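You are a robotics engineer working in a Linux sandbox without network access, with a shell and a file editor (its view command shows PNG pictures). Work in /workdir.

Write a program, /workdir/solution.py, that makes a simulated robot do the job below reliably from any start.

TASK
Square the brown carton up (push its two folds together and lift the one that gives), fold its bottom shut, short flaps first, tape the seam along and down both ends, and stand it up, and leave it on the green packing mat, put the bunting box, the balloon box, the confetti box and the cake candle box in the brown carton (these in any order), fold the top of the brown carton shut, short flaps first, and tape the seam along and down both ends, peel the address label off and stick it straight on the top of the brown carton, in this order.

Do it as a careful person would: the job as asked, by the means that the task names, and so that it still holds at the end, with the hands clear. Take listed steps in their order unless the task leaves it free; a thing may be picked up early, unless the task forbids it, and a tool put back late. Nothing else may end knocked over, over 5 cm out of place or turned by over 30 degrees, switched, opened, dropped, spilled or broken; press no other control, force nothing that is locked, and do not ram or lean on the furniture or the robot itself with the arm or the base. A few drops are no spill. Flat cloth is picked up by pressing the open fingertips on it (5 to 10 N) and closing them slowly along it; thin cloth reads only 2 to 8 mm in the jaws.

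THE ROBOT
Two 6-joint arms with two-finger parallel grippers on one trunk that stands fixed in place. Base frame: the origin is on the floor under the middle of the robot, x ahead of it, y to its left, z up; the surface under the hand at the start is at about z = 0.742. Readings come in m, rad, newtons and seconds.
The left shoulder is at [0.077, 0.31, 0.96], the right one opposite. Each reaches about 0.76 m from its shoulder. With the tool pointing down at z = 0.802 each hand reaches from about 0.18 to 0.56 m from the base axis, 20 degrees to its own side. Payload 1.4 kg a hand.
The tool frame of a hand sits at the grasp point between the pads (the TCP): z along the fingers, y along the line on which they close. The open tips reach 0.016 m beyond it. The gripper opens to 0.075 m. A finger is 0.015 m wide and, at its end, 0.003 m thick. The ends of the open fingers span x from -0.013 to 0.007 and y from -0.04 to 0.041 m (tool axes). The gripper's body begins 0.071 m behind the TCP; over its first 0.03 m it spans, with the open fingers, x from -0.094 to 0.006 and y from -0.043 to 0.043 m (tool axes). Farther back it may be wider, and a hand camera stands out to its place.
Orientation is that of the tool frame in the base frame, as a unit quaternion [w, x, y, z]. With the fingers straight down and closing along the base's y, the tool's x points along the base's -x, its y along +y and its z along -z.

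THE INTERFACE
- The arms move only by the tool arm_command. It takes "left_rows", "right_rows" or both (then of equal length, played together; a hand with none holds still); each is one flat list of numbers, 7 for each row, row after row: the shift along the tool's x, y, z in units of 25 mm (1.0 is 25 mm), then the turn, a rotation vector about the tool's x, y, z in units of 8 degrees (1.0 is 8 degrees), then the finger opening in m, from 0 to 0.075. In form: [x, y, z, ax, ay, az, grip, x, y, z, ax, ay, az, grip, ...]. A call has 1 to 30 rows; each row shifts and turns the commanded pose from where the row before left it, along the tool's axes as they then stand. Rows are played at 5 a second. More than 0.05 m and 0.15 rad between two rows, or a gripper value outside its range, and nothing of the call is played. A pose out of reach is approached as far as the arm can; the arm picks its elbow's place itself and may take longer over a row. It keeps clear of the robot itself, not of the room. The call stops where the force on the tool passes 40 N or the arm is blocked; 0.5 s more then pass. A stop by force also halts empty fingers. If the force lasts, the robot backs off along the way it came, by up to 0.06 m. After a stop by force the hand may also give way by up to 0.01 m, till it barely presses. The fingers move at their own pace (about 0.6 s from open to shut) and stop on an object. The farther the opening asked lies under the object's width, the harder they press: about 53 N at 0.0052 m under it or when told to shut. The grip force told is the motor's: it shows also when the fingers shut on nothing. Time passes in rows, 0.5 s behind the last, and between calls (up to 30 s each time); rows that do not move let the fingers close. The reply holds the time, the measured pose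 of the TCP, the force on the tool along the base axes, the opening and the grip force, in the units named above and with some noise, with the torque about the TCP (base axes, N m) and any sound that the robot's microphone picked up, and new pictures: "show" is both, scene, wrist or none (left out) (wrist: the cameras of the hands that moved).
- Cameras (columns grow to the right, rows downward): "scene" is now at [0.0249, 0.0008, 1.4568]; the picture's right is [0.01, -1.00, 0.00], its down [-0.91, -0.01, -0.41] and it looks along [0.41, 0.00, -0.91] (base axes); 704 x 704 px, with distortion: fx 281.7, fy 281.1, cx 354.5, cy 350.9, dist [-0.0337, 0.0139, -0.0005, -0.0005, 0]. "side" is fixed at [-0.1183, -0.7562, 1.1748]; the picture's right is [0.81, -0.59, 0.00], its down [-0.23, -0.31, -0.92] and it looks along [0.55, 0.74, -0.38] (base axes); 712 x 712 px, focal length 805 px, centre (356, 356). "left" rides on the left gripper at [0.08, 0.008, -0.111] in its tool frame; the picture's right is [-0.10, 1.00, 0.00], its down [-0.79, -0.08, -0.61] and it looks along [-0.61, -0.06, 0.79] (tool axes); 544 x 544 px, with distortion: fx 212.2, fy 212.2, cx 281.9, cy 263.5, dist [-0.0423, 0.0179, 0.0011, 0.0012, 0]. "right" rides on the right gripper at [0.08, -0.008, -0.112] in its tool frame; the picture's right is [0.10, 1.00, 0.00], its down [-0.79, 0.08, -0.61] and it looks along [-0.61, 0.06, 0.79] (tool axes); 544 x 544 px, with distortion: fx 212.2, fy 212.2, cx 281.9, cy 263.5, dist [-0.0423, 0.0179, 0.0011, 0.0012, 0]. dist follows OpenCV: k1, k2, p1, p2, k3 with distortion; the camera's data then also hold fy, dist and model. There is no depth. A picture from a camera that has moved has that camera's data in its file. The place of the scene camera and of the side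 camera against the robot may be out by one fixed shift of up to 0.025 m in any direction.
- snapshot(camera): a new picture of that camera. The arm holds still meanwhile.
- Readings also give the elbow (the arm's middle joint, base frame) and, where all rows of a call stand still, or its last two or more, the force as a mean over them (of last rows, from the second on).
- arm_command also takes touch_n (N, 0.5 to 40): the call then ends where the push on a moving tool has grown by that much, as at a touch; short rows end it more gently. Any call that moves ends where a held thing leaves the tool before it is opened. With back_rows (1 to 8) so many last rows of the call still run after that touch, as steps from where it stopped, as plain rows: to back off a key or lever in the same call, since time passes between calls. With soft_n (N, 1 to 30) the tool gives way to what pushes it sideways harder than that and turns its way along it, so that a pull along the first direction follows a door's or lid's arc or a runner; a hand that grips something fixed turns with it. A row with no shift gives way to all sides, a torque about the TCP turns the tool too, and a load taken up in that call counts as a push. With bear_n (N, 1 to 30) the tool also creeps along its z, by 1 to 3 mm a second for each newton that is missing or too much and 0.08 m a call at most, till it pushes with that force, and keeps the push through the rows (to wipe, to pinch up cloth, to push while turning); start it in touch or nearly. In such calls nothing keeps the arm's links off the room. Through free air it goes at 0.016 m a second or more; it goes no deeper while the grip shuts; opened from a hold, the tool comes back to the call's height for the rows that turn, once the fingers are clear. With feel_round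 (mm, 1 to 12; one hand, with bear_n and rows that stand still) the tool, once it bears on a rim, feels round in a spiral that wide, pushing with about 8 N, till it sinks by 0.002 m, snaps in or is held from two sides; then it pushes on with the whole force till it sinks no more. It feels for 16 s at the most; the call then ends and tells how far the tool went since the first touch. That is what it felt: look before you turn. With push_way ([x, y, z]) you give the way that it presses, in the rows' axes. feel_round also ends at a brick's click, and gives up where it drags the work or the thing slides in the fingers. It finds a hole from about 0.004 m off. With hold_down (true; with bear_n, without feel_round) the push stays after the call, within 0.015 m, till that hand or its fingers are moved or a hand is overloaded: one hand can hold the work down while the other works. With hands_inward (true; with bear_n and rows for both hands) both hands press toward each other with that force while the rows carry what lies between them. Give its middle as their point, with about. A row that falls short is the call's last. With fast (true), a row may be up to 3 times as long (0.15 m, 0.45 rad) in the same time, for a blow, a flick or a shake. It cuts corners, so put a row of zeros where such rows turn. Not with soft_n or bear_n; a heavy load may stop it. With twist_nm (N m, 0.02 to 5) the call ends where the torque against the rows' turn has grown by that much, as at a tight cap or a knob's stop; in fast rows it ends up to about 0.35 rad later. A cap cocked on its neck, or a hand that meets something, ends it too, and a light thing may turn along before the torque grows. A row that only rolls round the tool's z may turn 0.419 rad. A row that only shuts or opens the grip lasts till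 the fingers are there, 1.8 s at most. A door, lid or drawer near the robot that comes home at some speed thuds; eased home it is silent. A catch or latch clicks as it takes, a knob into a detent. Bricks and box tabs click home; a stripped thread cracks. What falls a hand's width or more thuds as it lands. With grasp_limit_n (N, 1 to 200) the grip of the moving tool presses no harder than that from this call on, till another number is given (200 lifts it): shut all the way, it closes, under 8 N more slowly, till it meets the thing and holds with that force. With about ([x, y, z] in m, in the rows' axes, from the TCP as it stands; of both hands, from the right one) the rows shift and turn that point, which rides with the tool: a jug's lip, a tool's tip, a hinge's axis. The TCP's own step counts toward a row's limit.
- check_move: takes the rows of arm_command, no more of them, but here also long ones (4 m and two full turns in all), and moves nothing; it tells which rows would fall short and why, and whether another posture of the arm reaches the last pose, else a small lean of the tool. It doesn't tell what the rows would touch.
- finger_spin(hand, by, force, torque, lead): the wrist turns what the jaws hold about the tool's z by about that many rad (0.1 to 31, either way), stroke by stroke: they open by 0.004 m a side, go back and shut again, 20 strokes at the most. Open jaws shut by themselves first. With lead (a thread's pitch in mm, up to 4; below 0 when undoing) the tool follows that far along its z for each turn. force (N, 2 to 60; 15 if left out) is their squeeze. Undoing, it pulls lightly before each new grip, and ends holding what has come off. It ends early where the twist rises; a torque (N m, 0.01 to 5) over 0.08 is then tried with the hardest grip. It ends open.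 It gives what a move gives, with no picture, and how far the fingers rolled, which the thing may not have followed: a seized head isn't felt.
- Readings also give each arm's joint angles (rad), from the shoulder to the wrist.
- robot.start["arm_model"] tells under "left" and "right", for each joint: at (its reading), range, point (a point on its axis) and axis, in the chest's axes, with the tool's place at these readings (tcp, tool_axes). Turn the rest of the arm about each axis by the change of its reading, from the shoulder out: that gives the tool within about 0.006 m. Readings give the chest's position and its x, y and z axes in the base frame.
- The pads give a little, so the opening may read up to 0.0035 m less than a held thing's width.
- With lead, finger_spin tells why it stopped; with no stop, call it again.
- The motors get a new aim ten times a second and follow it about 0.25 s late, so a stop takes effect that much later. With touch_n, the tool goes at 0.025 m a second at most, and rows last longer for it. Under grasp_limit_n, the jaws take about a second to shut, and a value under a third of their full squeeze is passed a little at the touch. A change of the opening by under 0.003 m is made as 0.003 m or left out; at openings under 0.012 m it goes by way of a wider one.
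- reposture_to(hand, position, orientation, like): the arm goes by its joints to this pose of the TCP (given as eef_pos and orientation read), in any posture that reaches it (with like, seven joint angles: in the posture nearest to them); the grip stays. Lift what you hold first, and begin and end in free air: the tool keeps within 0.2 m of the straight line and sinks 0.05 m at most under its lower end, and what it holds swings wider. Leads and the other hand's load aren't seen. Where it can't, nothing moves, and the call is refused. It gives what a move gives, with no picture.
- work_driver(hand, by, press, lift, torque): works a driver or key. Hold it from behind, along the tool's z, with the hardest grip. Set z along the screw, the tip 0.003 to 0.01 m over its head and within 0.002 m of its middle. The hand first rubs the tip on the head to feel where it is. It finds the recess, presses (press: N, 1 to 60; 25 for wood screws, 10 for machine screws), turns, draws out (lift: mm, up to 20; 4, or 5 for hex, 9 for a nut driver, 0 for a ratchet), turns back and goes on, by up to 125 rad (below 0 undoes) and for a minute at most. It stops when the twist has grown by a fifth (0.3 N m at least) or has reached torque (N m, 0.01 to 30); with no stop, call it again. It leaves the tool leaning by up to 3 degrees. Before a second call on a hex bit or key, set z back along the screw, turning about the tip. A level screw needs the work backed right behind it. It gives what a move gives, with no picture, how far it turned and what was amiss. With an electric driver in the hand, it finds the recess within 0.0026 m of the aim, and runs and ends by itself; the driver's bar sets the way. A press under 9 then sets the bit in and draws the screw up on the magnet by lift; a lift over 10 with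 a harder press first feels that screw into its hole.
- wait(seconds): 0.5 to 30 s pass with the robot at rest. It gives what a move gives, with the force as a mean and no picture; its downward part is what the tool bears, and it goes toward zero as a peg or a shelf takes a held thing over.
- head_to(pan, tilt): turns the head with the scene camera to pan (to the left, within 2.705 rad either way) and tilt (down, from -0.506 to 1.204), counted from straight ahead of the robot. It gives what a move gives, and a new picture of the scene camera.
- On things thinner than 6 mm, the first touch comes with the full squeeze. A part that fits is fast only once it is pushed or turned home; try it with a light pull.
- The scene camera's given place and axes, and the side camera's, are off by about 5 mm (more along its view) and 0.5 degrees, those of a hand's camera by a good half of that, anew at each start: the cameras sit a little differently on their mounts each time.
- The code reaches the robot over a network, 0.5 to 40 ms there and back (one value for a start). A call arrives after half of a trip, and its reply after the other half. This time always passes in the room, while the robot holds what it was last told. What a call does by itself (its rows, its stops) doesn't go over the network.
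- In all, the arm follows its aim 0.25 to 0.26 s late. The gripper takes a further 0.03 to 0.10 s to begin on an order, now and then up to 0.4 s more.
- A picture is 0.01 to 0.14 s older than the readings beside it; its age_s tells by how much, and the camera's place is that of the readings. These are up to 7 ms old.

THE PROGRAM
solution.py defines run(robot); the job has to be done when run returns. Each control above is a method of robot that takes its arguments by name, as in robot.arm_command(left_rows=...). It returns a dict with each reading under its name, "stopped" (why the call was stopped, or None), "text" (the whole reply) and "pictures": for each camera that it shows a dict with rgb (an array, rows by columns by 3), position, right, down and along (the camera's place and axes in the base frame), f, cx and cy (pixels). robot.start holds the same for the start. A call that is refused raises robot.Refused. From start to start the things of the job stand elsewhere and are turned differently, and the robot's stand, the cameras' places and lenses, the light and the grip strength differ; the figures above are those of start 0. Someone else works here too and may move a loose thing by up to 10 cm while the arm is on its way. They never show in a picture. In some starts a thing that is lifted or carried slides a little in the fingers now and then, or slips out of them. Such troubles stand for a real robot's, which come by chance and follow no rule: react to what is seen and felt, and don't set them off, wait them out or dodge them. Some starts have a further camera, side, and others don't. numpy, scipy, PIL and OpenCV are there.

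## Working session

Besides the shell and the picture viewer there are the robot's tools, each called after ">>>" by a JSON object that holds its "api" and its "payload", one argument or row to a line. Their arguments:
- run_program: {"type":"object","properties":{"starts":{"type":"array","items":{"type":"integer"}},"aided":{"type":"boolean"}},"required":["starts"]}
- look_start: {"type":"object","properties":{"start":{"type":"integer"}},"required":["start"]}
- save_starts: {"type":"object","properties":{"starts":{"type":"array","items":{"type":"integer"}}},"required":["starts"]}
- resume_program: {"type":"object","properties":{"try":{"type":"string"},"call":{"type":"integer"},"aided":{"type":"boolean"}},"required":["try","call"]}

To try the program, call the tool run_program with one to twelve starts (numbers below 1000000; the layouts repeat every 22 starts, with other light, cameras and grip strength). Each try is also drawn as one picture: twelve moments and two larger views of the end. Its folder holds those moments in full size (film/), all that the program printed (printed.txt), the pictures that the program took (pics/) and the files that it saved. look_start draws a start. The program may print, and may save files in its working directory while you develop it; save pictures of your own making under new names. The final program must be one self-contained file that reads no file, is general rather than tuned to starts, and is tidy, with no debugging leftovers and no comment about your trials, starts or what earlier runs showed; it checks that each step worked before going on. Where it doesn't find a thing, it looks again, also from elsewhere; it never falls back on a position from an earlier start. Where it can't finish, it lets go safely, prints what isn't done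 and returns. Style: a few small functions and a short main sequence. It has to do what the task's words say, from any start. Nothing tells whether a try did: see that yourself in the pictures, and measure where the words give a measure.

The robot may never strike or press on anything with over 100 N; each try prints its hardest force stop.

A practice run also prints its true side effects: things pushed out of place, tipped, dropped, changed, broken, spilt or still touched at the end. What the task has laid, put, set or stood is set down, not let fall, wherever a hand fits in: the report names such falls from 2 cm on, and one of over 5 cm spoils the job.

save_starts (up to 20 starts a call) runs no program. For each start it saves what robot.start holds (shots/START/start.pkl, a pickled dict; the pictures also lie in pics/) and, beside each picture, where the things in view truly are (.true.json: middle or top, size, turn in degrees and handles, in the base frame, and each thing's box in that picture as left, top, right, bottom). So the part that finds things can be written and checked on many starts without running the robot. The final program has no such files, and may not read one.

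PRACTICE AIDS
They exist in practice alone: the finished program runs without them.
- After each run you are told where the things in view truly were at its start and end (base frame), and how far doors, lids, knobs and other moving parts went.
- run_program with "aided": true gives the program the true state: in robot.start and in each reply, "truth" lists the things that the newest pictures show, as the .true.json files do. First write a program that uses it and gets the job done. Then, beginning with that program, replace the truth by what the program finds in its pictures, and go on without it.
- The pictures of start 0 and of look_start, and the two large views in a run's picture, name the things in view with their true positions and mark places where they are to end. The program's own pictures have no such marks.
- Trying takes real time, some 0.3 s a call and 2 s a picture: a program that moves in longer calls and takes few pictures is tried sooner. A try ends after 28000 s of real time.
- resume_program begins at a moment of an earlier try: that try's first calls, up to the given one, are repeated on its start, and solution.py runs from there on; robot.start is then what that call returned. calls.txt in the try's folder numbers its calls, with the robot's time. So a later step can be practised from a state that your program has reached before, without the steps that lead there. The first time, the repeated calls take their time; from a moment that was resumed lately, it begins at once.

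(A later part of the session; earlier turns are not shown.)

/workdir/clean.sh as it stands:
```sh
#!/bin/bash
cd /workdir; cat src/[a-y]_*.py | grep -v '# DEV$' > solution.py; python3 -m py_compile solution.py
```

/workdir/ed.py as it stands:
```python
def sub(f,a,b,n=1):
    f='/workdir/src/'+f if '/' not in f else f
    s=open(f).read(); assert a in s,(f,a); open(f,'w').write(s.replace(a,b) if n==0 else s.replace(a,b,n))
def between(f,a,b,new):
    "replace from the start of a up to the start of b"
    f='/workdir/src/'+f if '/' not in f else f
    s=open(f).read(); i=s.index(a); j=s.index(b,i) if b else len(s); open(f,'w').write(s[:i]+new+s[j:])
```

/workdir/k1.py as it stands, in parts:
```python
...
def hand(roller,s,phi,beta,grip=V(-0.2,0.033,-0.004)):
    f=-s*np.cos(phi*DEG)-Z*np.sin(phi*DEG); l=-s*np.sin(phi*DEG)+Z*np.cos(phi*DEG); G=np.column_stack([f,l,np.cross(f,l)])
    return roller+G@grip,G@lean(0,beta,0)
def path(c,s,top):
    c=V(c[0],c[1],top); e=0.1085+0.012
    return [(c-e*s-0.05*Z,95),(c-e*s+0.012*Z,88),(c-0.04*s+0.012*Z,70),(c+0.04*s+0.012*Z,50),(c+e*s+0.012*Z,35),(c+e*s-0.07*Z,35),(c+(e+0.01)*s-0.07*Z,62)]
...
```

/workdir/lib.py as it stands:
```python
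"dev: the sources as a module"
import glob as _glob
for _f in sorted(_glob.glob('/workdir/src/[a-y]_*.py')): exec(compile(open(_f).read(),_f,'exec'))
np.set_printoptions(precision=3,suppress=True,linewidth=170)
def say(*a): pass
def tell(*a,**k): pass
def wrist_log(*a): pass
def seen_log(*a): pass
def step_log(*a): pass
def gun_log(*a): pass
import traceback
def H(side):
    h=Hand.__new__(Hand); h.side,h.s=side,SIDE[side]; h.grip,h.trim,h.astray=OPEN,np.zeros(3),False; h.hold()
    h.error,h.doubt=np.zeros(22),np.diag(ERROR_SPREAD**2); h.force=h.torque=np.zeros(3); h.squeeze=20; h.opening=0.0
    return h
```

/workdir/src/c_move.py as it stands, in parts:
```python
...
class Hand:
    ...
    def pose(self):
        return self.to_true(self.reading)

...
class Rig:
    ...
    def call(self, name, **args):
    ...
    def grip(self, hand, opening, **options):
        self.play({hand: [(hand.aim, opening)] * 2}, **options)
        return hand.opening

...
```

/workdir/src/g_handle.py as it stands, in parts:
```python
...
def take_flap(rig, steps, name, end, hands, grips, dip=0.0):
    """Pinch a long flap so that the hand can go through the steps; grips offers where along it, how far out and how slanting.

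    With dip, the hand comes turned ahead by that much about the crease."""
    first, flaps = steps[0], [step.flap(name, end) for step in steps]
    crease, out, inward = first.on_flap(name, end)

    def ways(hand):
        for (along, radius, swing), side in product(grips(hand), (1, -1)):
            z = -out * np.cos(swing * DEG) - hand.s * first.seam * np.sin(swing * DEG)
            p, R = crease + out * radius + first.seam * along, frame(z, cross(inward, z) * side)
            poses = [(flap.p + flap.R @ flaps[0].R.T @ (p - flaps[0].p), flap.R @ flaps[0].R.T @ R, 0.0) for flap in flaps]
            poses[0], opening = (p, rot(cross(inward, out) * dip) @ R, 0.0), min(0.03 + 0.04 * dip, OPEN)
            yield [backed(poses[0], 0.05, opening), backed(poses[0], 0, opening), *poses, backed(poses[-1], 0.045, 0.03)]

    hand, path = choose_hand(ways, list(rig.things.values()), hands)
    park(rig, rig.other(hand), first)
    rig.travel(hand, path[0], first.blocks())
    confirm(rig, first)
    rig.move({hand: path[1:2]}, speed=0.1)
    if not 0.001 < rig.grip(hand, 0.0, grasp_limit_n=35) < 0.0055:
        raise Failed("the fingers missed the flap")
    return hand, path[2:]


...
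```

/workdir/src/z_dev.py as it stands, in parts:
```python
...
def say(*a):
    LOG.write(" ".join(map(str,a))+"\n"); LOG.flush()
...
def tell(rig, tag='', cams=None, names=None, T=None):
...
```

```bash
cd /workdir && cat build.sh cfg.py; cat src/z_dev.py | cut -c1-260; cat src/e_carton.py
```

```text
#!/bin/bash
cd /workdir; cat src/[a-y]_*.py src/z_dev.py ${1:-e41.py} | sed '/^#CFG/r cfg.py' > solution.py; python3 -m py_compile solution.py
RESUME=[]


# ================================================================ dev harness
import pickle, os, sys, json, traceback, time
np.set_printoptions(precision=3, suppress=True, linewidth=170)
LOG = open('log.txt', 'w'); DRY = False; HOOK = None
def say(*a):
    LOG.write(" ".join(map(str,a))+"\n"); LOG.flush()
TRACE=open('trace.txt','w')
def trace(n,name,k,r):
    fs=[f.name for f in traceback.extract_stack()[:-2] if f.name not in ('g','call','play','move','work','experiment','run','<lambda>','<module>') and 'solution' in f.filename][-3:]
    out='%d %.0fs %s %s'%(n,r.get('clock',0),'/'.join(fs),name if name!='arm_command' else 'rows%d'%(len(k.get('left_rows') or k.get('right_rows'))//7))
    if name=='snapshot': out+=' '+k['camera']
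    for h in ('left','right'):
        if h+'_rows' in k and 'RIG' in globals():
            hand=getattr(RIG,h); hand.read(r); p,R=hand.pose
            out+=' | %s tip %s f %s o %.4f'%(h[0].upper(),((p+R[:,2]*TIP)*1000).round().astype(int),hand.force.round().astype(int),hand.opening)
    if 'right_rows' in k and RIG.right.weight>1 and RIG.carton:
        c=RIG.carton; b=RIG.right.body(RIG.right.pose); d=b[-4:-2,:3].mean(0)-c.top; n=b[-17,:3]-b[-13,:3]
        out+=' roller s %.0f x %.0f z %.0f rise %.0f tq %.2f'%(d@c.seam*1000,d@cross(c.seam,Z)*1000,d[2]*1000,np.arctan2(n[2],n@c.seam)/DEG,RIG.right.torque@cross(c.seam,Z)); a=unit(b[-3,:3]-b[-4,:3]); a*=np.sign(a[0]); out+=' tilt %.1f yaw %.1f'%(np.arcsin(a[
    out+=' '+' '.join(l for l in r.get('text','').split('\n') if l.startswith('heard'))
    TRACE.write(out+'\n'); TRACE.flush()
class Counted:
    def __init__(s, robot, n=0): s.r = robot; s.Refused = getattr(robot,'Refused',ValueError); s.n = n; s.start = robot.start; s.truth = {}; s.note(robot.start)
    def note(s, r):
        s.now = {t['name']: t for t in r.get('truth', [])}
        s.truth.update(s.now)
    def __getattr__(s, name):
        f = getattr(s.r, name)
        def g(**k):
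            r = f(**k); s.n += 1; s.note(r)
            trace(s.n,name,k,r)
            if r.get('stopped'): say('   [%d] stop:' % s.n, str(r['stopped'])[:150])
            for line in r.get('text', '').split('\n'):
                if not line.startswith(('heard: rip','left_', 'right_', 'clock', 'chest', 'head', 'left joints', 'right joints', 'stopped in', 'stops so', 'taken')) and line: say('   [%d] text:' % s.n, line[:200])
            return r
        return g
class Packer(pickle.Pickler):
    def persistent_id(s,o):
        return (type(o).__name__,o.__dict__) if globals().get(type(o).__name__) is type(o) and hasattr(o,'__dict__') else None
class Unpacker(pickle.Unpickler):
    def persistent_load(s,k):
        o=globals()[k[0]].__new__(globals()[k[0]]); o.__dict__.update(k[1]); return o
def checkpoint(rig, name, **state):
    robot, reply = rig.robot, rig.reply; rig.robot = rig.reply = None
    f=open(f'cp_{name}.pkl', 'wb'); Packer(f,4).dump(dict(n=robot.n, truth=robot.truth, rig={k: v for k, v in rig.__dict__.items() if k not in ('left', 'right', 'hands')}, hands=[h.__dict__ for h in rig.hands], state=state)); f.close()
    rig.robot, rig.reply = robot, reply; say('== cp', name, 'call', robot.n)
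def restore(robot, path):
    d = Unpacker(open(path, 'rb')).load(); c = Counted(robot, d['n']); c.truth = {**d['truth'], **c.truth}
    rig = Rig.__new__(Rig); rig.things={}; rig.__dict__.update(d['rig']); rig.robot, rig.reply = c, robot.start
    rig.hands = [Hand.__new__(Hand) for _ in range(2)]
    for h, s in zip(rig.hands, d['hands']): h.trim=np.zeros(3); h.astray=False; h.hold(); h.__dict__.update(s)
    rig.left, rig.right = rig.hands
    globals()['RIG'] = rig
    return rig, d['state']
TELL=True
def tell(rig, tag='', cams=None, names=None, T=None):
    if cams is None and not TELL: return
    T = dict(T or {})
    if cams is None: cams=('side','scene') if rig.side else ('scene',)
    for c in cams:
        rig.call('snapshot', camera=c); T.update(rig.robot.now)
    out = []
    for n, t in T.items():
        if 'now' in t: out.append(n[13:].replace(' flap', '').replace('bottom', 'B').replace('top', 'T') + '=%.0f' % t['now'])
        elif n in (names or ('brown carton',)): out.append('%s %s y%s t%s' % (n, t.get('centre'), t.get('yaw'), t.get('tilt')))
    out = [o.replace('brown carton','C').replace('front ','f').replace('back ','b').replace('left ','l').replace('right ','r') for o in out if not o.endswith(('=0','=-0')) and not o.startswith('back wall')]
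    say('[%d]' % rig.robot.n, *([tag, 'L', rig.left.pose[0], rig.left.force.round(0), 'R', rig.right.pose[0], rig.right.force.round(0)] if tag else []), ' '.join(sorted(out)))
    return T
def run(robot):
    try: experiment(robot)
    except KeyboardInterrupt: say('enough')
    except Exception: say(traceback.format_exc()); _print('EXC')
def tip(p,Rm,g=0.0): return (p-Rm[:,2]*TIP,Rm,g)
def flat(T):
    c=T['brown carton']; C=V(*c['centre'][:2],0.742); a=c['yaw']*DEG; u=V(np.cos(a),np.sin(a),0); return C,u,np.cross(Z,u)
def stiff(rig,h):
    q0=joints_for(h.side,*h.aim)[0]; q1=joints_for(h.side,*h.reading)[0]; p,_,P,A=chain(h.side,q1); J=np.vstack([np.cross(A,p-P).T,A.T])
    say('     ',h.side,'dq',q1-q0,'tau',(J.T@np.r_[h.force,rig.reply[h.side+'_wrist_torque']]).round(2))
def chk(h,pose,tag=''):
    b=balls(h.side,pose[:2],pose[2] if len(pose)>2 else 0); say('   chk',tag,h.side,'room %.2f plinth %.3f table %.3f'%(h.room(pose[:2]),PLINTH.clearance(b),TABLE.clearance(b[4:])))
def fresh(robot):
    rig=Rig(Counted(robot)); globals()['RIG']=rig; return rig
def low(p,Rm,g=0.075):
    "pose that puts the lower finger's tip at p"
    up=Rm[:,1]*np.sign(Rm[2,1]); return (p-Rm[:,2]*TIP+up*(g/2+0.0015),Rm,g)
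def campose(at, target, up):
    "tool pose that puts the hand camera at `at`, with `target` in the free upper part of the picture; `up`: where tool x points"
    d=unit(target-at); R=frame(d,up)@rot(Y*12*DEG); return at-R@CAMERA,R
def merit(h,pose,blocks=()):
    b=balls(h.side,pose[:2],pose[2] if len(pose)>2 else 0)
    return min(h.room(pose[:2])*0.1,PLINTH.clearance(b),TABLE.clearance(b[4:]),*[k.clearance(b) for k in blocks])
def bestview(h,at,target,other=None,blocks=()):
    d=unit(target-at); e=unit(np.cross(d,V(0.3,0.2,1))); out=[]
    ob=balls(other.side,other.pose,other.opening) if other else None
    for a in np.arange(0,360,15)*DEG:
        for t in (-5,0,5):
            R=frame(d,rot(d*a)@e)@rot(Y*t*DEG); pose=(at-R@CAMERA,R,0.075); m=merit(h,pose,blocks)
            if other:
                b=balls(h.side,pose[:2],0.075); m=min(m,(np.linalg.norm(b[:,None,:3]-ob[None,:,:3],axis=2)-b[:,None,3]-ob[None,:,3]).min())
            out.append((m,pose))
    m,pose=max(out,key=lambda o:o[0]); say('   view merit %.3f'%m,pose[0]); return pose if m>0.005 else None
def truth_blocks(T,gun=None):
    out=[]
    for n,t in T.items():
        if n.endswith(' box') or n in ('label feeder','red tape gun'): out.append(Block(t['centre'],rot(Z*t['yaw']*DEG),V(*t['size'])/2))
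    if gun and 'red tape gun' not in T: out.append(Block(V(gun[0],gun[1],0.769),rot(Z*gun[2]*DEG),V(0.307,0.125,0.058)/2))
    return out
def angles(T): return {n[13:].replace(' flap','').replace('bottom','B').replace('top','T'):t['now'] for n,t in T.items() if 'now' in t}
def true_carton(rig,guess=None,cams=('side','scene'),tag='see',T=None):
    if DRY: return guess
    T=tell(rig,tag,cams,None,T); old=rig.robot.truth; c=guess.but() if guess else None
    if c is None:
        C,u,v=flat(old); c=Carton(C+BOARD*Z,np.column_stack([u,v,Z]))
    for n,t in T.items():
        w=n.split()
        if 'now' not in t: continue
        if w[3]=='wall': c.skew=(180-t['now'] if w[2]=='back' else t['now'])*DEG
        else: c.flaps[w[2],1 if w[3]=='top' else -1]=t['now']*DEG
    def res(x):
        k=c.but(p=c.p+x[:3],R=rot(x[3:])@c.R); out=[]
        for n,t in T.items():
            w=n.split()
            if n=='brown carton': out+=[*(k.wall('front').p-t['centre'])]
            elif 'now' in t: out+=[*((k.wall(w[2]) if w[3]=='wall' else k.flap(w[2],1 if w[3]=='top' else -1)).p-t['centre'])]
        return np.r_[out,x*1e-4]
    f=least_squares(res,np.zeros(6)); x=f.x
    if abs(f.fun).max()>0.002: say('   true_carton misfit %.4f'%abs(f.fun).max())
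    return c.but(p=c.p+x[:3],R=rot(x[3:])@c.R)
def flatten(c):
    "the same carton with its axes snapped to the level"
    k=np.argmax(abs(c.R[2])); n=c.R[:,k]*np.sign(c.R[2,k]); ax=np.cross(n,Z)
    return c.placed(c.middle,rot(ax)@c.R)
def why(hand,path,blocks,other=None):
    out=[]
    for n,pose in enumerate(path):
        q,r=joints_for(hand.side,*pose[:2]); m=np.minimum(q-LOW,HIGH-q); out.append((0.15*r if r>=0.03 else r-1,n,'reach' if r<m.min()-1e-9 else 'J%d'%(m.argmin()+1)))
        if r<0.03: continue
        b=hand.body(pose)
        for k,blk,bb,e in [('plinth',PLINTH,b,0),('table',TABLE,b[10:],0.004)]+[('blk%d'%i,x,b,0) for i,x in enumerate(blocks)]:
            cl=[blk.clearance(x[None]) for x in bb]; out.append((min(cl)+e,n,'%s/ball%d'%(k,np.argmin(cl)+len(b)-len(bb))))
        if other is not None: out.append((apart(b,other[min(n,len(other)-1)]),n,'other'))
    seen=set(); res=[]
    for v,n,k in sorted(out):
        if k.split('/')[0] not in seen and len(res)<3 and v<0.03: seen.add(k.split('/')[0]); res.append('%s@%d %.3f'%(k,n,v))
    return ', '.join(res)

_play=Rig.play; CHUNK=0; GUNTRUTH=0
def play(rig,tracks,**o):
    n=max(len(t) for t in tracks.values())
    if not CHUNK or rig.right.weight<1 or rig.right not in tracks or rig.stage!='tape' or np.linalg.norm((rig.right.body(rig.right.pose)[-3,:3]-rig.carton.top)*(1,1,2))>0.21: return _play(rig,tracks,**o)
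    for k in range(0,n,CHUNK):
        _play(rig,{h:t[k:k+CHUNK] for h,t in tracks.items() if t[k:k+CHUNK]},**o)
        if GUNTRUTH:
            rig.call('snapshot',camera='scene'); t=rig.robot.now.get('red tape gun')
            if t: TRACE.write('   true gun %s\n'%{k:v for k,v in t.items() if k not in ('name','box','size')})
Rig.play=play
_move=Rig.move; STEP=0
def move(rig,paths,**o):
    n=max(len(p) for p in paths.values())
    if not STEP or n<8 or DRY: return _move(rig,paths,**o)
    for k in range(0,n,STEP):
        r=_move(rig,{h:p[k:k+STEP] for h,p in paths.items() if p[k:k+STEP]},**o); tell(rig,'step%d'%k)
        if r: return r
Rig.move=move


# ---------------------------------------------------------------- the carton

LONG, WIDE, TALL, BOARD, FLAP = 0.21, 0.15, 0.101, 0.0035, 0.076
WALLS = ("front", "right", "back", "left")
BOTTOM, TOP = -1, 1
LYING = np.column_stack([-Y, X, Z])


class Carton:
    """The carton: the middle of its front wall's inside, its axes (along, bottom to top, front to back) and its folds."""

    def __init__(self, p, R, skew=2 * DEG, flaps=None):
        self.p, self.R, self.skew = np.asarray(p, float), R, skew
        self.flaps = flaps or {(wall, end): 0.0 for wall in WALLS for end in (BOTTOM, TOP)}

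    def but(self, **changes):
        other = copy.copy(self)
        other.flaps = dict(self.flaps)
        vars(other).update(changes)
        return other

    def spot(self, u, v, w):
        return self.p + self.R @ V(u, v, w)

    @property
    def middle(self):
        return self.spot(WIDE / 2 * np.cos(self.skew), 0, WIDE / 2 * np.sin(self.skew))

    @property
    def top(self):
        return self.middle + (TALL + BOARD) / 2 * Z

    def placed(self, middle, R):
        return self.but(p=middle - R @ self.R.T @ (self.middle - self.p), R=R)

    def wall(self, name):
        """The wall as a block: its x runs round the carton, its z points inward."""
        side, k = WIDE * V(np.cos(self.skew), 0, np.sin(self.skew)), WALLS.index(name)
        corners = [-X * LONG / 2, X * LONG / 2, X * LONG / 2 + side, -X * LONG / 2 + side]
        a, b = corners[k], corners[(k + 1) % 4]
        along = unit(b - a)
        inward = cross(along, Y)
        return Block(self.spot(*((a + b) / 2 - inward * BOARD / 2)), self.R @ np.column_stack([along, Y, inward]),
                     V(np.linalg.norm(b - a) / 2, TALL / 2 - BOARD * (k % 2), BOARD / 2))

    def facing(self, way):
        return min(WALLS, key=lambda name: self.wall(name).R[:, 2] @ way)

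    @property
    def seam(self):
        """The way along the carton that leads to the robot's left."""
        return self.R[:, 0] * np.sign(self.R[1, 0])

    @property
    def near(self):
        return self.facing(cross(Z, self.seam))

    @property
    def far(self):
        return self.facing(cross(self.seam, Z))

    def folded(self, name, angle):
        return self.but(flaps={**self.flaps, (name, self.upper): angle})

    def shut(self, end):
        return min(self.flaps[wall, end] for wall in WALLS) > 78 * DEG

    def sprung(self):
        """The carton as it stands if the long flaps that were shut on top of it spring up."""
        if abs(self.R[2, 1]) < 0.5 or not self.shut(self.upper):
            return self
        return self.folded(self.near, 45 * DEG).folded(self.far, 45 * DEG)

    @property
    def rigid(self):
        """Whether shut flaps at one end keep it square."""
        return self.shut(BOTTOM) or self.shut(TOP)

    def like(self, other, within, turn=6 * DEG):
        return np.linalg.norm((self.p - other.p)[:2]) < within and np.linalg.norm(rotvec(self.R @ other.R.T)) < turn

    @property
    def upper(self):
        return TOP if self.R[2, 1] > 0 else BOTTOM

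    def on_flap(self, name, end, angle=None):
        """The middle of the flap's crease, the way to its free edge, and the way that it folds."""
        wall, angle = self.wall(name), self.flaps[name, end] if angle is None else angle
        out, inward = wall.R[:, 1] * end, wall.R[:, 2]
        return (wall.p + out * wall.half[1], out * np.cos(angle) + inward * np.sin(angle),
                inward * np.cos(angle) - out * np.sin(angle))

    def flap(self, name, end):
        crease, out, inward = self.on_flap(name, end)
        return Block(crease + out * FLAP / 2, np.column_stack([cross(out, inward), out, inward]),
                     V(self.wall(name).half[0] - 0.003, FLAP / 2, BOARD / 2))

    def blocks(self):
        return [self.wall(name) for name in WALLS] + [self.flap(*key) for key in self.flaps]
```

```bash
cd /workdir && diff e44.py e45.py | head -20 | cut -c1-200; diff e41.py e44.py | head -20 | cut -c1-200; cat scan.py | head -40 | cut -c1-220; for s in 71 74 75 76 77 81 82; do echo == $s; head -n 8 runs/107_start$s/printed.txt; done
```

```text
1c1
< RESUME=[]; UNTIL=3; STEPS=999
---
> RESUME=[]; UNTIL=1; STEPS=999
57,64c57,64
< def hang_steps(carton,goal,angles,lifts):
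<     edge = goal.flap(goal.facing(-Z), TOP); edge = edge.p + edge.R[:, 1] * FLAP / 2
<     return [goal.placed(edge + rot(-a*DEG * goal.seam) @ (goal.middle - edge) + lift * Z, rot(-a*DEG * goal.seam) @ goal.R) for a, lift in zip(angles,lifts)]
< def trial_steps(rig,carton):
<     middle = V(*closing_place(rig, carton, BOTTOM).middle[:2] + (0.042, 0.03), MAT_TOP + WIDE / 2 + BOARD)
<     goal=carton.placed(middle, rot(np.pi / 2 * Y) @ standing(90 * DEG, BOTTOM)); far=goal.but(p=goal.p+0.11*X)
<     return [carton,*hang_steps(carton,goal,[40],[0.015]),*hang_steps(carton,far,[40,40,55,70,80,90],[0.015,0,0,0,0,0.001])]
< VARIANTS=[(13,108),(9,108),(17,108),(9,90),(13,90)]
---
> def gtruth(rig,tag):
>     rig.call('snapshot',camera='scene'); t=rig.robot.now.get('red tape gun'); g=rig.things.get('gun')
>     say('   GUN',tag,'pic',rig.robot.n,'true',t and (t['centre'],t['yaw'],t['tilt'],t['handles']),'| own',g and (g.roll,g.p-rig.off,round(g.yaw/DEG)))
> def recover(rig,carton):
>     gtruth(rig,'step')
>     if rig.troubled%2 and (m:=make_room(rig,carton)): return m
1c1
< RESUME=[]; UNTIL=99; STEPS=999
---
> RESUME=[]; UNTIL=3; STEPS=999
54c54
<         say('DONE'); _print('DONE')
---
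>         trials(rig); say('DONE'); _print('DONE')
55a56,90
> 
> def hang_steps(carton,goal,angles,lifts):
>     edge = goal.flap(goal.facing(-Z), TOP); edge = edge.p + edge.R[:, 1] * FLAP / 2
>     return [goal.placed(edge + rot(-a*DEG * goal.seam) @ (goal.middle - edge) + lift * Z, rot(-a*DEG * goal.seam) @ goal.R) for a, lift in zip(angles,lifts)]
> def trial_steps(rig,carton):
>     middle = V(*closing_place(rig, carton, BOTTOM).middle[:2] + (0.042, 0.03), MAT_TOP + WIDE / 2 + BOARD)
>     goal=carton.placed(middle, rot(np.pi / 2 * Y) @ standing(90 * DEG, BOTTOM)); far=goal.but(p=goal.p+0.11*X)
>     return [carton,*hang_steps(carton,goal,[40],[0.015]),*hang_steps(carton,far,[40,40,55,70,80,90],[0.015,0,0,0,0,0.001])]
> VARIANTS=[(13,108),(9,108),(17,108),(9,90),(13,90)]
> def trials(rig):
>     global TELL
"dev: kinematic feasibility of the steps"
import lib
from lib import *
NOTES=[]
def _say(*a):
    if a[0].strip() in('choose',): NOTES.append((float(a[2]),a[1][0]+':'+str(a[-1]).split(',')[0]))
    if a[0].strip() in('stow',): NOTES.append((float(a[2]),str(a[3]).split(',')[0]+'|'+a[5].split(',')[0]))
lib.say=_say; lib.tell=lambda *a,**k:None; lib.gun_log=lib.tell; lib.NAMES=(); lib.red_in_hand=lambda r:np.ones(1,bool)
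src=open('/workdir/src/z_dev.py').read(); exec(src[src.index('def why('):src.index('_move=Rig')],lib.__dict__)
class Dry(Rig):
    routes=False
    def __init__(s,mat):
        s.left,s.right=s.hands=[H('left'),H('right')]; s.mat=V(*mat); s.things={}; s.heard=set(); s.strips={BOTTOM:3,TOP:3}; s.whole_strip=True
        for h in s.hands: h.aim=h.reading=parked(h); h.opening=0.003; h.force=np.zeros(3)
    def play(s,tracks,**o):
        for h,t in tracks.items(): h.aim=h.reading=t[-1][0]; h.grip=h.opening=t[-1][1]
    def move(s,paths,**o):
        Rig.move(s,paths,**o)
        for h,p in paths.items(): h.force=-p[-1][3][:3] if len(p[-1])>3 else 0*Z; h.reading=p[-1][:2]
    def travel(s,h,goal,blocks=()):
        if s.routes: return Rig.travel(s,h,goal,blocks)
        if h.room(goal[:2])<0: raise Failed('travel goal')
        h.aim=h.reading=goal[:2]; h.grip=goal[2]
    def grip(s,h,o,**k): h.grip=o; return {35:0.003,200:0.022}.get(k.get('grasp_limit_n'),o)
    def settle(s,poses,**k): s.move({h:[p] for h,p in poses.items()})
_ch=lib.choose_hand
def choose_hand(ways,blocks,hands,enough=0.025):
    n=len(NOTES)
    try: return _ch(ways,blocks,hands,enough)
    finally: del NOTES[n:]
lib.choose_hand=choose_hand
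def trial(f):
    NOTES.clear()
    try: f()
    except Failed as e: return '   X %-14s'%(min(NOTES)[1].split()[0] if NOTES and min(NOTES)[0]<-0.01 else str(e)[2:16])
    m=min(NOTES+[(0.01,'')]); return '%4d %-14s'%(m[0]*1000,(m[1].split() or [''])[0][:14] if m[0]<0.006 else '')
def stand(x,y,psi,end):
    c=Carton(V(0,0,0),LYING,90*DEG)
    if end==TOP:
        for w in WALLS: c.flaps[w,BOTTOM]=90*DEG
== 71
a move was stopped: looking again
a move was stopped: looking again
a move was stopped: looking again
== 74
a move fell short: looking again
== 75
a move fell short: looking again
== 76
the fingers missed the flap: looking again
== 77
the fingers missed the flap: looking again
the fingers missed the flap: looking again
the fingers missed the flap: looking again
the fingers missed the flap: looking again
the fingers missed the flap: looking again
the fingers missed the flap: looking again
== 81
a move was stopped: looking again
== 82
a move was stopped: looking again
a move was stopped: looking again
the bunting box has moved: looking again
a move was stopped: looking again
a move was stopped: looking again
there is no room for the right hand: looking again
there is no room for the right hand: looking again
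there is no room for the right hand: looking again
```

```bash
cd /workdir && python3 - <<'E'
from ed import sub
sub('g_handle.py','''    if not 0.001 < rig.grip(hand, 0.0, grasp_limit_n=35) < 0.0055:
''','''    if not 0.001 < rig.grip(hand, 0.0, grasp_limit_n=35) < 0.0055:
        miss_log(rig, hand, path)  # DEV
''')
sub('g_handle.py','''    return hand, path[2:]
''','''    say('   pinch', hand.side, name, end, '%.4f' % hand.opening)  # DEV
    return hand, path[2:]
''')
E
cat >> src/z_dev.py <<'E'
def miss_log(rig,hand,path):
    say('   MISS',hand.side,'opening %.4f squeeze %.1f'%(hand.opening,hand.squeeze),'want',path[1][0],'is',hand.pose[0],'z',path[1][1][:,2],'force',hand.force)
    rig.call('snapshot',camera=hand.side); tell(rig,'miss')
E
grep -n "miss_log\|wrist_log" k18.py k45.py lib.py | cut -c1-100; ./build.sh e41.py
```

```text
lib.py:7:def wrist_log(*a): pass
```

>>> {"api": "run_program", "payload": {
  "starts": [71,74,75,77,78,81,82],
  "aided": true
}}

```text
start 71: the program ran to its end; ended at 1238 s after 631 calls; force stops 0; side effects: none; picture: runs/108_start71/film.png
truly, at the start (base frame, m): brown carton middle [0.453, 0.031, 0.744], turned -68.0 degrees; green packing mat top [0.435, 0.0, 0.742], turned -90.0 degrees; bunting box middle [0.342, 0.328, 0.755], turned 148.0 degrees; brown carton inside top [0.411, 0.015, 0.82], turned -68.0 degrees; balloon box middle [0.311, -0.254, 0.759], turned -169.0 degrees; confetti box middle [0.35, -0.379, 0.757], turned -53.0 degrees; cake candle box middle [0.639, 0.142, 0.751], turned -88.0 degrees; address label middle [0.649, 0.306, 0.816], turned -86.0 degrees; brown carton back bottom flap middle [0.426, -0.141, 0.753], turned to 0.0 degrees (shut 90.0, open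 0.0); brown carton left bottom flap middle [0.363, 0.028, 0.75], turned to 0.0 degrees (shut 90.0, open 0.0); brown carton left wall middle [0.442, 0.059, 0.75], turned to 2.0 degrees (shut 90.0, open 0.0); brown carton front bottom flap middle [0.37, -0.002, 0.744], turned to 0.0 degrees (shut 90.0, open 0.0); brown carton back wall middle [0.508, -0.108, 0.753], turned to 178.0 degrees (shut 90.0, open 0.0); brown carton left top flap middle [0.521, 0.09, 0.75], turned to 0.0 degrees (shut 90.0, open 0.0); brown carton front top flap middle [0.535, 0.064, 0.744], turned to 0.0 degrees (shut 90.0, open 0.0); brown carton back top flap middle [0.591, -0.075, 0.753], turned to 0.0 degrees (shut 90.0, open 0.0)
truly, at the end (base frame, m): brown carton middle [0.545, -0.03, 0.794], turned -75.0 degrees; bunting box middle [0.458, -0.105, 0.764], turned 16.0 degrees; address label middle [0.443, -0.059, 0.847], turned -165.0 degrees
truly, parts that move: brown carton back bottom flap turns from 90 (shut) to 0 (open) degrees: 0 at the start, -68.8 to 90.3 on the way, 90 at the end; brown carton left bottom flap turns from 90 (shut) to 0 (open) degrees: 0 at the start, 0 to 133.9 on the way, 89.7 at the end; brown carton left wall turns from 90 (shut) to 0 (open) degrees: 2 at the start, 2 to 87.7 on the way, 87.4 at the end; brown carton front bottom flap turns from 90 (shut) to 0 (open) degrees: 0 at the start, -1.5 to 90.3 on the way, 90 at the end; brown carton back wall turns from 90 (shut) to 0 (open) degrees: 178 at the start, 45 to 178 on the way, 92.6 at the end; brown carton left top flap turns from 90 (shut) to 0 (open) degrees: 0 at the start, 0 to 122.5 on the way, 90 at the end; brown carton front top flap turns from 90 (shut) to 0 (open) degrees: 0 at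 the start, -39.1 to 90.3 on the way, 90.2 at the end; brown carton back top flap turns from 90 (shut) to 0 (open) degrees: 0 at the start, -32.8 to 90.3 on the way, 90.3 at the end
DONE

start 74: the program ran to its end; ended at 1286 s after 621 calls; force stops 0; side effects: none; picture: runs/108_start74/film.png
truly, at the start (base frame, m): brown carton middle [0.535, 0.115, 0.744], turned -100.0 degrees; green packing mat top [0.535, 0.05, 0.742], turned -90.0 degrees; bunting box middle [0.459, 0.423, 0.755], turned -176.0 degrees; brown carton inside top [0.491, 0.122, 0.82], turned -100.0 degrees; balloon box middle [0.443, -0.241, 0.758], turned 26.0 degrees; confetti box middle [0.45, -0.38, 0.757], turned -59.0 degrees; cake candle box middle [0.439, 0.291, 0.752], turned -171.0 degrees; address label middle [0.675, 0.383, 0.816], turned -88.0 degrees; brown carton back bottom flap middle [0.422, -0.018, 0.753], turned to 0.0 degrees (shut 90.0, open 0.0); brown carton right bottom flap middle [0.42, -0.048, 0.746], turned to -0.0 degrees (shut 90.0, open 0.0); brown carton back wall middle [0.509, -0.033, 0.753], turned to 178.0 degrees (shut 90.0, open 0.0); brown carton front bottom flap middle [0.447, 0.13, 0.744], turned to 0.0 degrees (shut 90.0, open 0.0); brown carton left bottom flap middle [0.456, 0.159, 0.75], turned to 0.0 degrees (shut 90.0, open 0.0); brown carton back top flap middle [0.597, -0.048, 0.753], turned to 0.0 degrees (shut 90.0, open 0.0); brown carton left wall middle [0.54, 0.144, 0.75], turned to 2.0 degrees (shut 90.0, open 0.0)
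truly, at the end (base frame, m): brown carton middle [0.547, -0.016, 0.794], turned -75.0 degrees; green packing mat top [0.535, 0.05, 0.742], turned -90.0 degrees; bunting box middle [0.462, -0.096, 0.764], turned 15.0 degrees; address label middle [0.443, -0.048, 0.847], turned -165.0 degrees
truly, parts that move: brown carton back bottom flap turns from 90 (shut) to 0 (open) degrees: 0 at the start, -66 to 90.3 on the way, 90.2 at the end; brown carton right bottom flap turns from 90 (shut) to 0 (open) degrees: -0 at the start, -0 to 126.3 on the way, 89.7 at the end; brown carton back wall turns from 90 (shut) to 0 (open) degrees: 178 at the start, 45 to 178 on the way, 92.6 at the end; brown carton front bottom flap turns from 90 (shut) to 0 (open) degrees: 0 at the start, -1.5 to 90.3 on the way, 90 at the end; brown carton left bottom flap turns from 90 (shut) to 0 (open) degrees: 0 at the start, 0 to 131 on the way, 89.7 at the end; brown carton back top flap turns from 90 (shut) to 0 (open) degrees: 0 at the start, -32.3 to 90.3 on the way, 90.3 at the end; brown carton left wall turns from 90 (shut) to 0 (open) degrees: 2 at the start, 2 to 87.8 on the way, 87.4 at the end; brown carton left top flap turns from 90 (shut) to 0 (open) degrees: 0 at the start, -0.1 to 133.4 on the way, 89.9 at the end
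DONE

start 75: the program ran to its end; ended at 1237 s after 630 calls; force stops 0; side effects: none; picture: runs/108_start75/film.png
truly, at the start (base frame, m): brown carton middle [0.505, -0.025, 0.744], turned -100.0 degrees; green packing mat top [0.535, -0.05, 0.742], turned -90.0 degrees; bunting box middle [0.541, 0.251, 0.755], turned 103.0 degrees; brown carton inside top [0.461, -0.017, 0.82], turned -100.0 degrees; balloon box middle [0.417, -0.338, 0.758], turned 93.0 degrees; confetti box middle [0.39, -0.473, 0.757], turned 26.0 degrees; cake candle box middle [0.4, 0.273, 0.751], turned 84.0 degrees; address label middle [0.675, 0.291, 0.816], turned -63.0 degrees; brown carton back bottom flap middle [0.39, -0.156, 0.753], turned to 0.0 degrees (shut 90.0, open 0.0); brown carton back wall middle [0.478, -0.172, 0.753], turned to 178.0 degrees (shut 90.0, open 0.0); brown carton front bottom flap middle [0.417, -0.009, 0.744], turned to 0.0 degrees (shut 90.0, open 0.0); brown carton left bottom flap middle [0.427, 0.02, 0.75], turned to 0.0 degrees (shut 90.0, open 0.0); brown carton left wall middle [0.51, 0.005, 0.75], turned to 2.0 degrees (shut 90.0, open 0.0); brown carton back top flap middle [0.565, -0.188, 0.753], turned to 0.0 degrees (shut 90.0, open 0.0); brown carton front top flap middle [0.592, -0.041, 0.744], turned to 0.0 degrees (shut 90.0, open 0.0); brown carton left top flap middle [0.594, -0.01, 0.75], turned to 0.0 degrees (shut 90.0, open 0.0)
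truly, at the end (base frame, m): brown carton middle [0.558, -0.032, 0.794], turned -75.0 degrees; bunting box middle [0.47, -0.107, 0.764], turned -164.0 degrees; address label middle [0.453, -0.067, 0.847], turned -167.0 degrees
truly, parts that move: brown carton back bottom flap turns from 90 (shut) to 0 (open) degrees: 0 at the start, -69.5 to 90.3 on the way, 90 at the end; brown carton back wall turns from 90 (shut) to 0 (open) degrees: 178 at the start, 45 to 178 on the way, 92.6 at the end; brown carton front bottom flap turns from 90 (shut) to 0 (open) degrees: 0 at the start, -2.1 to 90.3 on the way, 90 at the end; brown carton left bottom flap turns from 90 (shut) to 0 (open) degrees: 0 at the start, 0 to 132.4 on the way, 89.8 at the end; brown carton left wall turns from 90 (shut) to 0 (open) degrees: 2 at the start, 2 to 96.2 on the way, 87.4 at the end; brown carton back top flap turns from 90 (shut) to 0 (open) degrees: 0 at the start, -32.8 to 90.3 on the way, 90.3 at the end; brown carton front top flap turns from 90 (shut) to 0 (open) degrees: 0 at the start, -42.2 to 90.3 on the way, 90.2 at the end; brown carton left top flap turns from 90 (shut) to 0 (open) degrees: 0 at the start, -0.1 to 132.5 on the way, 90 at the end
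DONE

start 77: the program ran to its end; ended at 1245 s after 599 calls; force stops 0; side effects: none; picture: runs/108_start77/film.png
truly, at the start (base frame, m): brown carton middle [0.481, 0.112, 0.744], turned -99.0 degrees; green packing mat top [0.535, 0.05, 0.742], turned -90.0 degrees; bunting box middle [0.558, 0.518, 0.755], turned -88.0 degrees; brown carton inside top [0.437, 0.119, 0.82], turned -99.0 degrees; balloon box middle [0.423, -0.209, 0.759], turned 173.0 degrees; confetti box middle [0.411, -0.391, 0.757], turned -158.0 degrees; cake candle box middle [0.513, 0.377, 0.751], turned 56.0 degrees; address label middle [0.673, 0.378, 0.816], turned -122.0 degrees; brown carton right bottom flap middle [0.37, -0.053, 0.746], turned to -0.0 degrees (shut 90.0, open 0.0); brown carton back bottom flap middle [0.371, -0.023, 0.753], turned to 0.0 degrees (shut 90.0, open 0.0); brown carton back wall middle [0.459, -0.036, 0.753], turned to 178.0 degrees (shut 90.0, open 0.0); brown carton back top flap middle [0.547, -0.049, 0.753], turned to 0.0 degrees (shut 90.0, open 0.0); brown carton front bottom flap middle [0.393, 0.126, 0.744], turned to 0.0 degrees (shut 90.0, open 0.0); brown carton left bottom flap middle [0.402, 0.155, 0.75], turned to 0.0 degrees (shut 90.0, open 0.0); brown carton left wall middle [0.486, 0.142, 0.75], turned to 2.0 degrees (shut 90.0, open 0.0); brown carton front top flap middle [0.569, 0.099, 0.744], turned to 0.0 degrees (shut 90.0, open 0.0)
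truly, at the end (base frame, m): brown carton middle [0.56, -0.024, 0.794], turned -75.0 degrees; green packing mat top [0.535, 0.05, 0.742], turned -90.0 degrees; bunting box middle [0.471, -0.096, 0.764], turned -165.0 degrees; address label middle [0.456, -0.061, 0.847], turned -163.0 degrees
truly, parts that move: brown carton right bottom flap turns from 90 (shut) to 0 (open) degrees: -0 at the start, -0 to 124.6 on the way, 89.8 at the end; brown carton back bottom flap turns from 90 (shut) to 0 (open) degrees: 0 at the start, -71.2 to 90.3 on the way, 90 at the end; brown carton back wall turns from 90 (shut) to 0 (open) degrees: 178 at the start, 45 to 178 on the way, 92.6 at the end; brown carton back top flap turns from 90 (shut) to 0 (open) degrees: 0 at the start, -32.5 to 90.3 on the way, 90.3 at the end; brown carton front bottom flap turns from 90 (shut) to 0 (open) degrees: 0 at the start, -1.5 to 90.3 on the way, 90 at the end; brown carton left bottom flap turns from 90 (shut) to 0 (open) degrees: 0 at the start, 0 to 134.4 on the way, 89.7 at the end; brown carton left wall turns from 90 (shut) to 0 (open) degrees: 2 at the start, 2 to 87.8 on the way, 87.4 at the end; brown carton front top flap turns from 90 (shut) to 0 (open) degrees: 0 at the start, -39.2 to 90.3 on the way, 90.2 at the end
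DONE

start 78: the program ran to its end; ended at 1447 s after 698 calls; force stops 0; side effects: none; picture: runs/108_start78/film.png
truly, at the start (base frame, m): brown carton middle [0.529, 0.132, 0.744], turned -104.0 degrees; green packing mat top [0.485, 0.1, 0.742], turned -90.0 degrees; bunting box middle [0.491, 0.475, 0.755], turned 9.0 degrees; brown carton inside top [0.485, 0.143, 0.82], turned -104.0 degrees; balloon box middle [0.378, -0.156, 0.758], turned -94.0 degrees; confetti box middle [0.353, -0.267, 0.757], turned 5.0 degrees; cake candle box middle [0.363, 0.473, 0.751], turned -39.0 degrees; address label middle [0.596, 0.434, 0.816], turned -94.0 degrees; brown carton back bottom flap middle [0.406, 0.008, 0.753], turned to 0.0 degrees (shut 90.0, open 0.0); brown carton right bottom flap middle [0.403, -0.022, 0.746], turned to -0.0 degrees (shut 90.0, open 0.0); brown carton back wall middle [0.492, -0.013, 0.753], turned to 178.0 degrees (shut 90.0, open 0.0); brown carton front bottom flap middle [0.442, 0.154, 0.744], turned to 0.0 degrees (shut 90.0, open 0.0); brown carton left bottom flap middle [0.453, 0.182, 0.75], turned to 0.0 degrees (shut 90.0, open 0.0); brown carton back top flap middle [0.579, -0.034, 0.753], turned to 0.0 degrees (shut 90.0, open 0.0); brown carton left wall middle [0.536, 0.162, 0.75], turned to 2.0 degrees (shut 90.0, open 0.0); brown carton front top flap middle [0.615, 0.111, 0.744], turned to 0.0 degrees (shut 90.0, open 0.0)
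truly, at the end (base frame, m): brown carton middle [0.545, 0.017, 0.794], turned -77.0 degrees; green packing mat top [0.485, 0.1, 0.742], turned -90.0 degrees; bunting box middle [0.457, -0.052, 0.764], turned 13.0 degrees; address label middle [0.44, -0.009, 0.847], turned -167.0 degrees
truly, parts that move: brown carton back bottom flap turns from 90 (shut) to 0 (open) degrees: 0 at the start, -67.4 to 90.3 on the way, 90 at the end; brown carton right bottom flap turns from 90 (shut) to 0 (open) degrees: -0 at the start, -0 to 126.3 on the way, 89.7 at the end; brown carton back wall turns from 90 (shut) to 0 (open) degrees: 178 at the start, 45 to 178 on the way, 92.1 at the end; brown carton front bottom flap turns from 90 (shut) to 0 (open) degrees: 0 at the start, -1.1 to 90.4 on the way, 90 at the end; brown carton left bottom flap turns from 90 (shut) to 0 (open) degrees: 0 at the start, 0 to 128.3 on the way, 89.7 at the end; brown carton back top flap turns from 90 (shut) to 0 (open) degrees: 0 at the start, -33.2 to 90.4 on the way, 90.3 at the end; brown carton left wall turns from 90 (shut) to 0 (open) degrees: 2 at the start, 2 to 88.1 on the way, 87.9 at the end; brown carton front top flap turns from 90 (shut) to 0 (open) degrees: 0 at the start, -42.9 to 90.3 on the way, 90.2 at the end
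DONE

start 81: the program ran to its end; ended at 1340 s after 654 calls; force stops 0; side effects: none; picture: runs/108_start81/film.png
truly, at the start (base frame, m): brown carton middle [0.512, 0.117, 0.744], turned -122.0 degrees; green packing mat top [0.485, 0.05, 0.742], turned -90.0 degrees; bunting box middle [0.383, 0.353, 0.755], turned -53.0 degrees; brown carton inside top [0.474, 0.141, 0.82], turned -122.0 degrees; balloon box middle [0.394, -0.223, 0.758], turned -117.0 degrees; confetti box middle [0.405, -0.345, 0.757], turned 170.0 degrees; cake candle box middle [0.509, 0.333, 0.751], turned -150.0 degrees; address label middle [0.698, 0.319, 0.816], turned -67.0 degrees; brown carton right bottom flap middle [0.344, 0.01, 0.746], turned to -0.0 degrees (shut 90.0, open 0.0); brown carton back bottom flap middle [0.357, 0.038, 0.753], turned to 0.0 degrees (shut 90.0, open 0.0); brown carton right wall middle [0.416, -0.035, 0.746], turned to 2.0 degrees (shut 90.0, open 0.0); brown carton back wall middle [0.432, -0.01, 0.753], turned to 178.0 degrees (shut 90.0, open 0.0); brown carton left bottom flap middle [0.456, 0.188, 0.75], turned to 0.0 degrees (shut 90.0, open 0.0); brown carton front bottom flap middle [0.437, 0.164, 0.744], turned to 0.0 degrees (shut 90.0, open 0.0); brown carton back top flap middle [0.507, -0.057, 0.753], turned to 0.0 degrees (shut 90.0, open 0.0); brown carton left wall middle [0.528, 0.143, 0.75], turned to 2.0 degrees (shut 90.0, open 0.0)
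truly, at the end (base frame, m): brown carton middle [0.537, -0.022, 0.794], turned -75.0 degrees; green packing mat top [0.485, 0.05, 0.742], turned -90.0 degrees; bunting box middle [0.446, -0.093, 0.764], turned -164.0 degrees; address label middle [0.431, -0.052, 0.847], turned -162.0 degrees
truly, parts that move: brown carton right bottom flap turns from 90 (shut) to 0 (open) degrees: -0 at the start, -0 to 126.2 on the way, 89.8 at the end; brown carton back bottom flap turns from 90 (shut) to 0 (open) degrees: 0 at the start, -66.6 to 90.3 on the way, 90.2 at the end; brown carton right wall turns from 90 (shut) to 0 (open) degrees: 2 at the start, 2 to 135 on the way, 87.4 at the end; brown carton back wall turns from 90 (shut) to 0 (open) degrees: 178 at the start, 45 to 178 on the way, 92.6 at the end; brown carton left bottom flap turns from 90 (shut) to 0 (open) degrees: 0 at the start, 0 to 132.6 on the way, 89.7 at the end; brown carton front bottom flap turns from 90 (shut) to 0 (open) degrees: 0 at the start, -1.5 to 90.3 on the way, 90 at the end; brown carton back top flap turns from 90 (shut) to 0 (open) degrees: 0 at the start, -32.3 to 90.4 on the way, 90.3 at the end; brown carton left wall turns from 90 (shut) to 0 (open) degrees: 2 at the start, 2 to 87.8 on the way, 87.4 at the end
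DONE

start 82: the program ran to its end; ended at 1396 s after 670 calls; force stops 1, the hardest at 41 N; side effects: none; picture: runs/108_start82/film.png
truly, at the start (base frame, m): brown carton middle [0.479, -0.101, 0.744], turned -97.0 degrees; green packing mat top [0.485, -0.1, 0.742], turned -90.0 degrees; bunting box middle [0.418, 0.316, 0.755], turned 7.0 degrees; brown carton inside top [0.435, -0.095, 0.82], turned -97.0 degrees; balloon box middle [0.412, -0.391, 0.758], turned -73.0 degrees; confetti box middle [0.437, -0.481, 0.757], turned 177.0 degrees; cake candle box middle [0.473, 0.133, 0.753], turned 28.0 degrees; address label middle [0.664, 0.203, 0.816], turned -88.0 degrees; brown carton back bottom flap middle [0.373, -0.239, 0.753], turned to 0.0 degrees (shut 90.0, open 0.0); brown carton back wall middle [0.461, -0.25, 0.753], turned to 178.0 degrees (shut 90.0, open 0.0); brown carton front bottom flap middle [0.391, -0.09, 0.744], turned to 0.0 degrees (shut 90.0, open 0.0); brown carton left bottom flap middle [0.399, -0.06, 0.75], turned to 0.0 degrees (shut 90.0, open 0.0); brown carton left wall middle [0.483, -0.071, 0.75], turned to 2.0 degrees (shut 90.0, open 0.0); brown carton back top flap middle [0.549, -0.261, 0.753], turned to 0.0 degrees (shut 90.0, open 0.0); brown carton front top flap middle [0.567, -0.112, 0.744], turned to 0.0 degrees (shut 90.0, open 0.0); brown carton left top flap middle [0.567, -0.081, 0.75], turned to 0.0 degrees (shut 90.0, open 0.0)
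truly, at the end (base frame, m): brown carton middle [0.529, -0.033, 0.794], turned -75.0 degrees; bunting box middle [0.443, -0.11, 0.764], turned 17.0 degrees; address label middle [0.427, -0.065, 0.847], turned -164.0 degrees
truly, parts that move: brown carton back bottom flap turns from 90 (shut) to 0 (open) degrees: 0 at the start, -70 to 90.3 on the way, 90 at the end; brown carton back wall turns from 90 (shut) to 0 (open) degrees: 178 at the start, 45 to 178 on the way, 92.6 at the end; brown carton front bottom flap turns from 90 (shut) to 0 (open) degrees: 0 at the start, -2.8 to 90.3 on the way, 90 at the end; brown carton left bottom flap turns from 90 (shut) to 0 (open) degrees: 0 at the start, 0 to 129.9 on the way, 89.7 at the end; brown carton left wall turns from 90 (shut) to 0 (open) degrees: 2 at the start, 2 to 119.5 on the way, 87.4 at the end; brown carton back top flap turns from 90 (shut) to 0 (open) degrees: 0 at the start, -32.2 to 90.3 on the way, 90.3 at the end; brown carton front top flap turns from 90 (shut) to 0 (open) degrees: 0 at the start, -43.7 to 90.3 on the way, 90.2 at the end; brown carton left top flap turns from 90 (shut) to 0 (open) degrees: 0 at the start, -0.1 to 132.1 on the way, 90 at the end
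DONE
```

```bash
cd /workdir && ./clean.sh; for s in 71 74 75 77 78 81 82; do echo "=== $s"; grep -nE "trouble|MISS|stop:|text:|projected" runs/108_start$s/log.txt | grep -v "heard" | cut -c1-230; echo "pinches: $(grep -E '^   pinch' runs/108_start$s/log.txt | awk '{printf "%s:%s ", substr($2,1,1), $5*1000}')"; done
```

```text
=== 71
16:   [37] stop: stopped in row 5 (right hand): the held thing left the tool; the commanded pose is now the measured one
18:!! trouble a move was stopped ['make_room', 'g', 'set_aside', 'set_down', 'travel', 'play', 'play']
pinches: r:2.7 l:2.7 l:2.7 l:2.7 l:2.7 l:2.7 l:2.7 r:3 l:2.7 r:2.7 l:2.7 l:2.7 l:2.7 
=== 74
39:   [85] text: right hand out of reach, approached as far as the arm can: row 10 (row 10: the arm would meet the other arm; short by 0.003 m and 0.0 rad)
40:   [86] text: right hand out of reach, approached as far as the arm can: row 3 (row 3: the arm would meet the other arm; short by 0.01 m and 0.017 rad)
42:!! trouble a move fell short ['square_up', 'g', 'raise_flap', 'move', 'move', 'play', 'play']
43:   [90] text: right hand out of reach, approached as far as the arm can: row 3 (row 3: the arm would meet the other arm; short by 0.004 m and 0.0 rad)
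pinches: l:3 l:2.7 l:2.7 l:2.7 l:2.7 l:2.7 l:2.7 r:3 l:2.7 r:3 l:2.7 l:2.7 l:2.7 
=== 75
129:   MISS left opening 0.0074 squeeze 36.4 want [0.412 0.006 0.899] is [0.415 0.007 0.909] z [ 0.616 -0.714 -0.332] force [-0.01  0.41  0.52]
132:!! trouble the fingers missed the flap ['stand_up', 'g', 'upend', 'take_flap']
138:   MISS left opening 0.0076 squeeze 37.6 want [0.427 0.015 0.9  ] is [0.429 0.015 0.908] z [ 0.554 -0.764 -0.332] force [-0.27  0.45  0.81]
141:!! trouble the fingers missed the flap ['stand_up', 'g', 'upend', 'take_flap']
pinches: r:2.9 r:2.9 l:2.9 l:2.9 l:2.9 l:2.9 l:2.9 l:2.9 l:2.9 r:2.9 l:2.9 l:2.9 l:2.9 
=== 77
149:!! trouble the balloon box has moved ['fill', 'g', 'stow', 'take_box', 'reach_for']
pinches: l:2.9 l:2.9 l:2.9 l:2.9 l:2.9 l:2.9 r:2.9 l:2.9 r:2.9 l:2.9 l:2.9 l:2.9 
=== 78
18:!! trouble the bunting box has moved ['make_room', 'g', 'set_aside', 'take_box', 'reach_for']
267:   [672] stop: stopped in row 4 (right hand): the held thing left the tool; the commanded pose is now the measured one
269:!! trouble a move was stopped ['put_gun_back', 'g', 'move_gun', 'carry_gun', 'move', 'move', 'play', 'play']
pinches: l:2.9 l:2.6 l:2.9 l:2.9 l:2.6 l:2.6 l:2.9 l:2.9 r:2.9 r:2.9 l:2.9 r:2.9 r:2.9 l:2.9 l:2.9 l:2.9 
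=== 81
pinches: l:2.9 l:2.9 l:2.9 l:2.9 l:2.9 l:2.9 l:2.9 r:2.9 l:2.9 r:2.9 r:2.9 l:2.9 l:2.9 l:2.9 
=== 82
30:   [64] stop: stopped in row 3 (left hand): the held thing left the tool; the commanded pose is now the measured one
32:!! trouble a move was stopped ['make_room', 'g', 'set_aside', 'take_box', 'move', 'move', 'play', 'play']
47:   [93] stop: stopped in row 4 (right hand): the force on the tool passed its limit at 41 N (the readings are from after the stop); the commanded pose is now the me
49:!! trouble a move was stopped ['square_up', 'g', 'raise_flap', 'move', 'move', 'play', 'play']
pinches: r:2.9 r:2.9 l:2.9 l:2.8 l:2.8 l:2.8 l:2.8 l:2.8 r:2.9 l:2.9 r:2.9 l:2.9 l:2.9 l:2.9 
```

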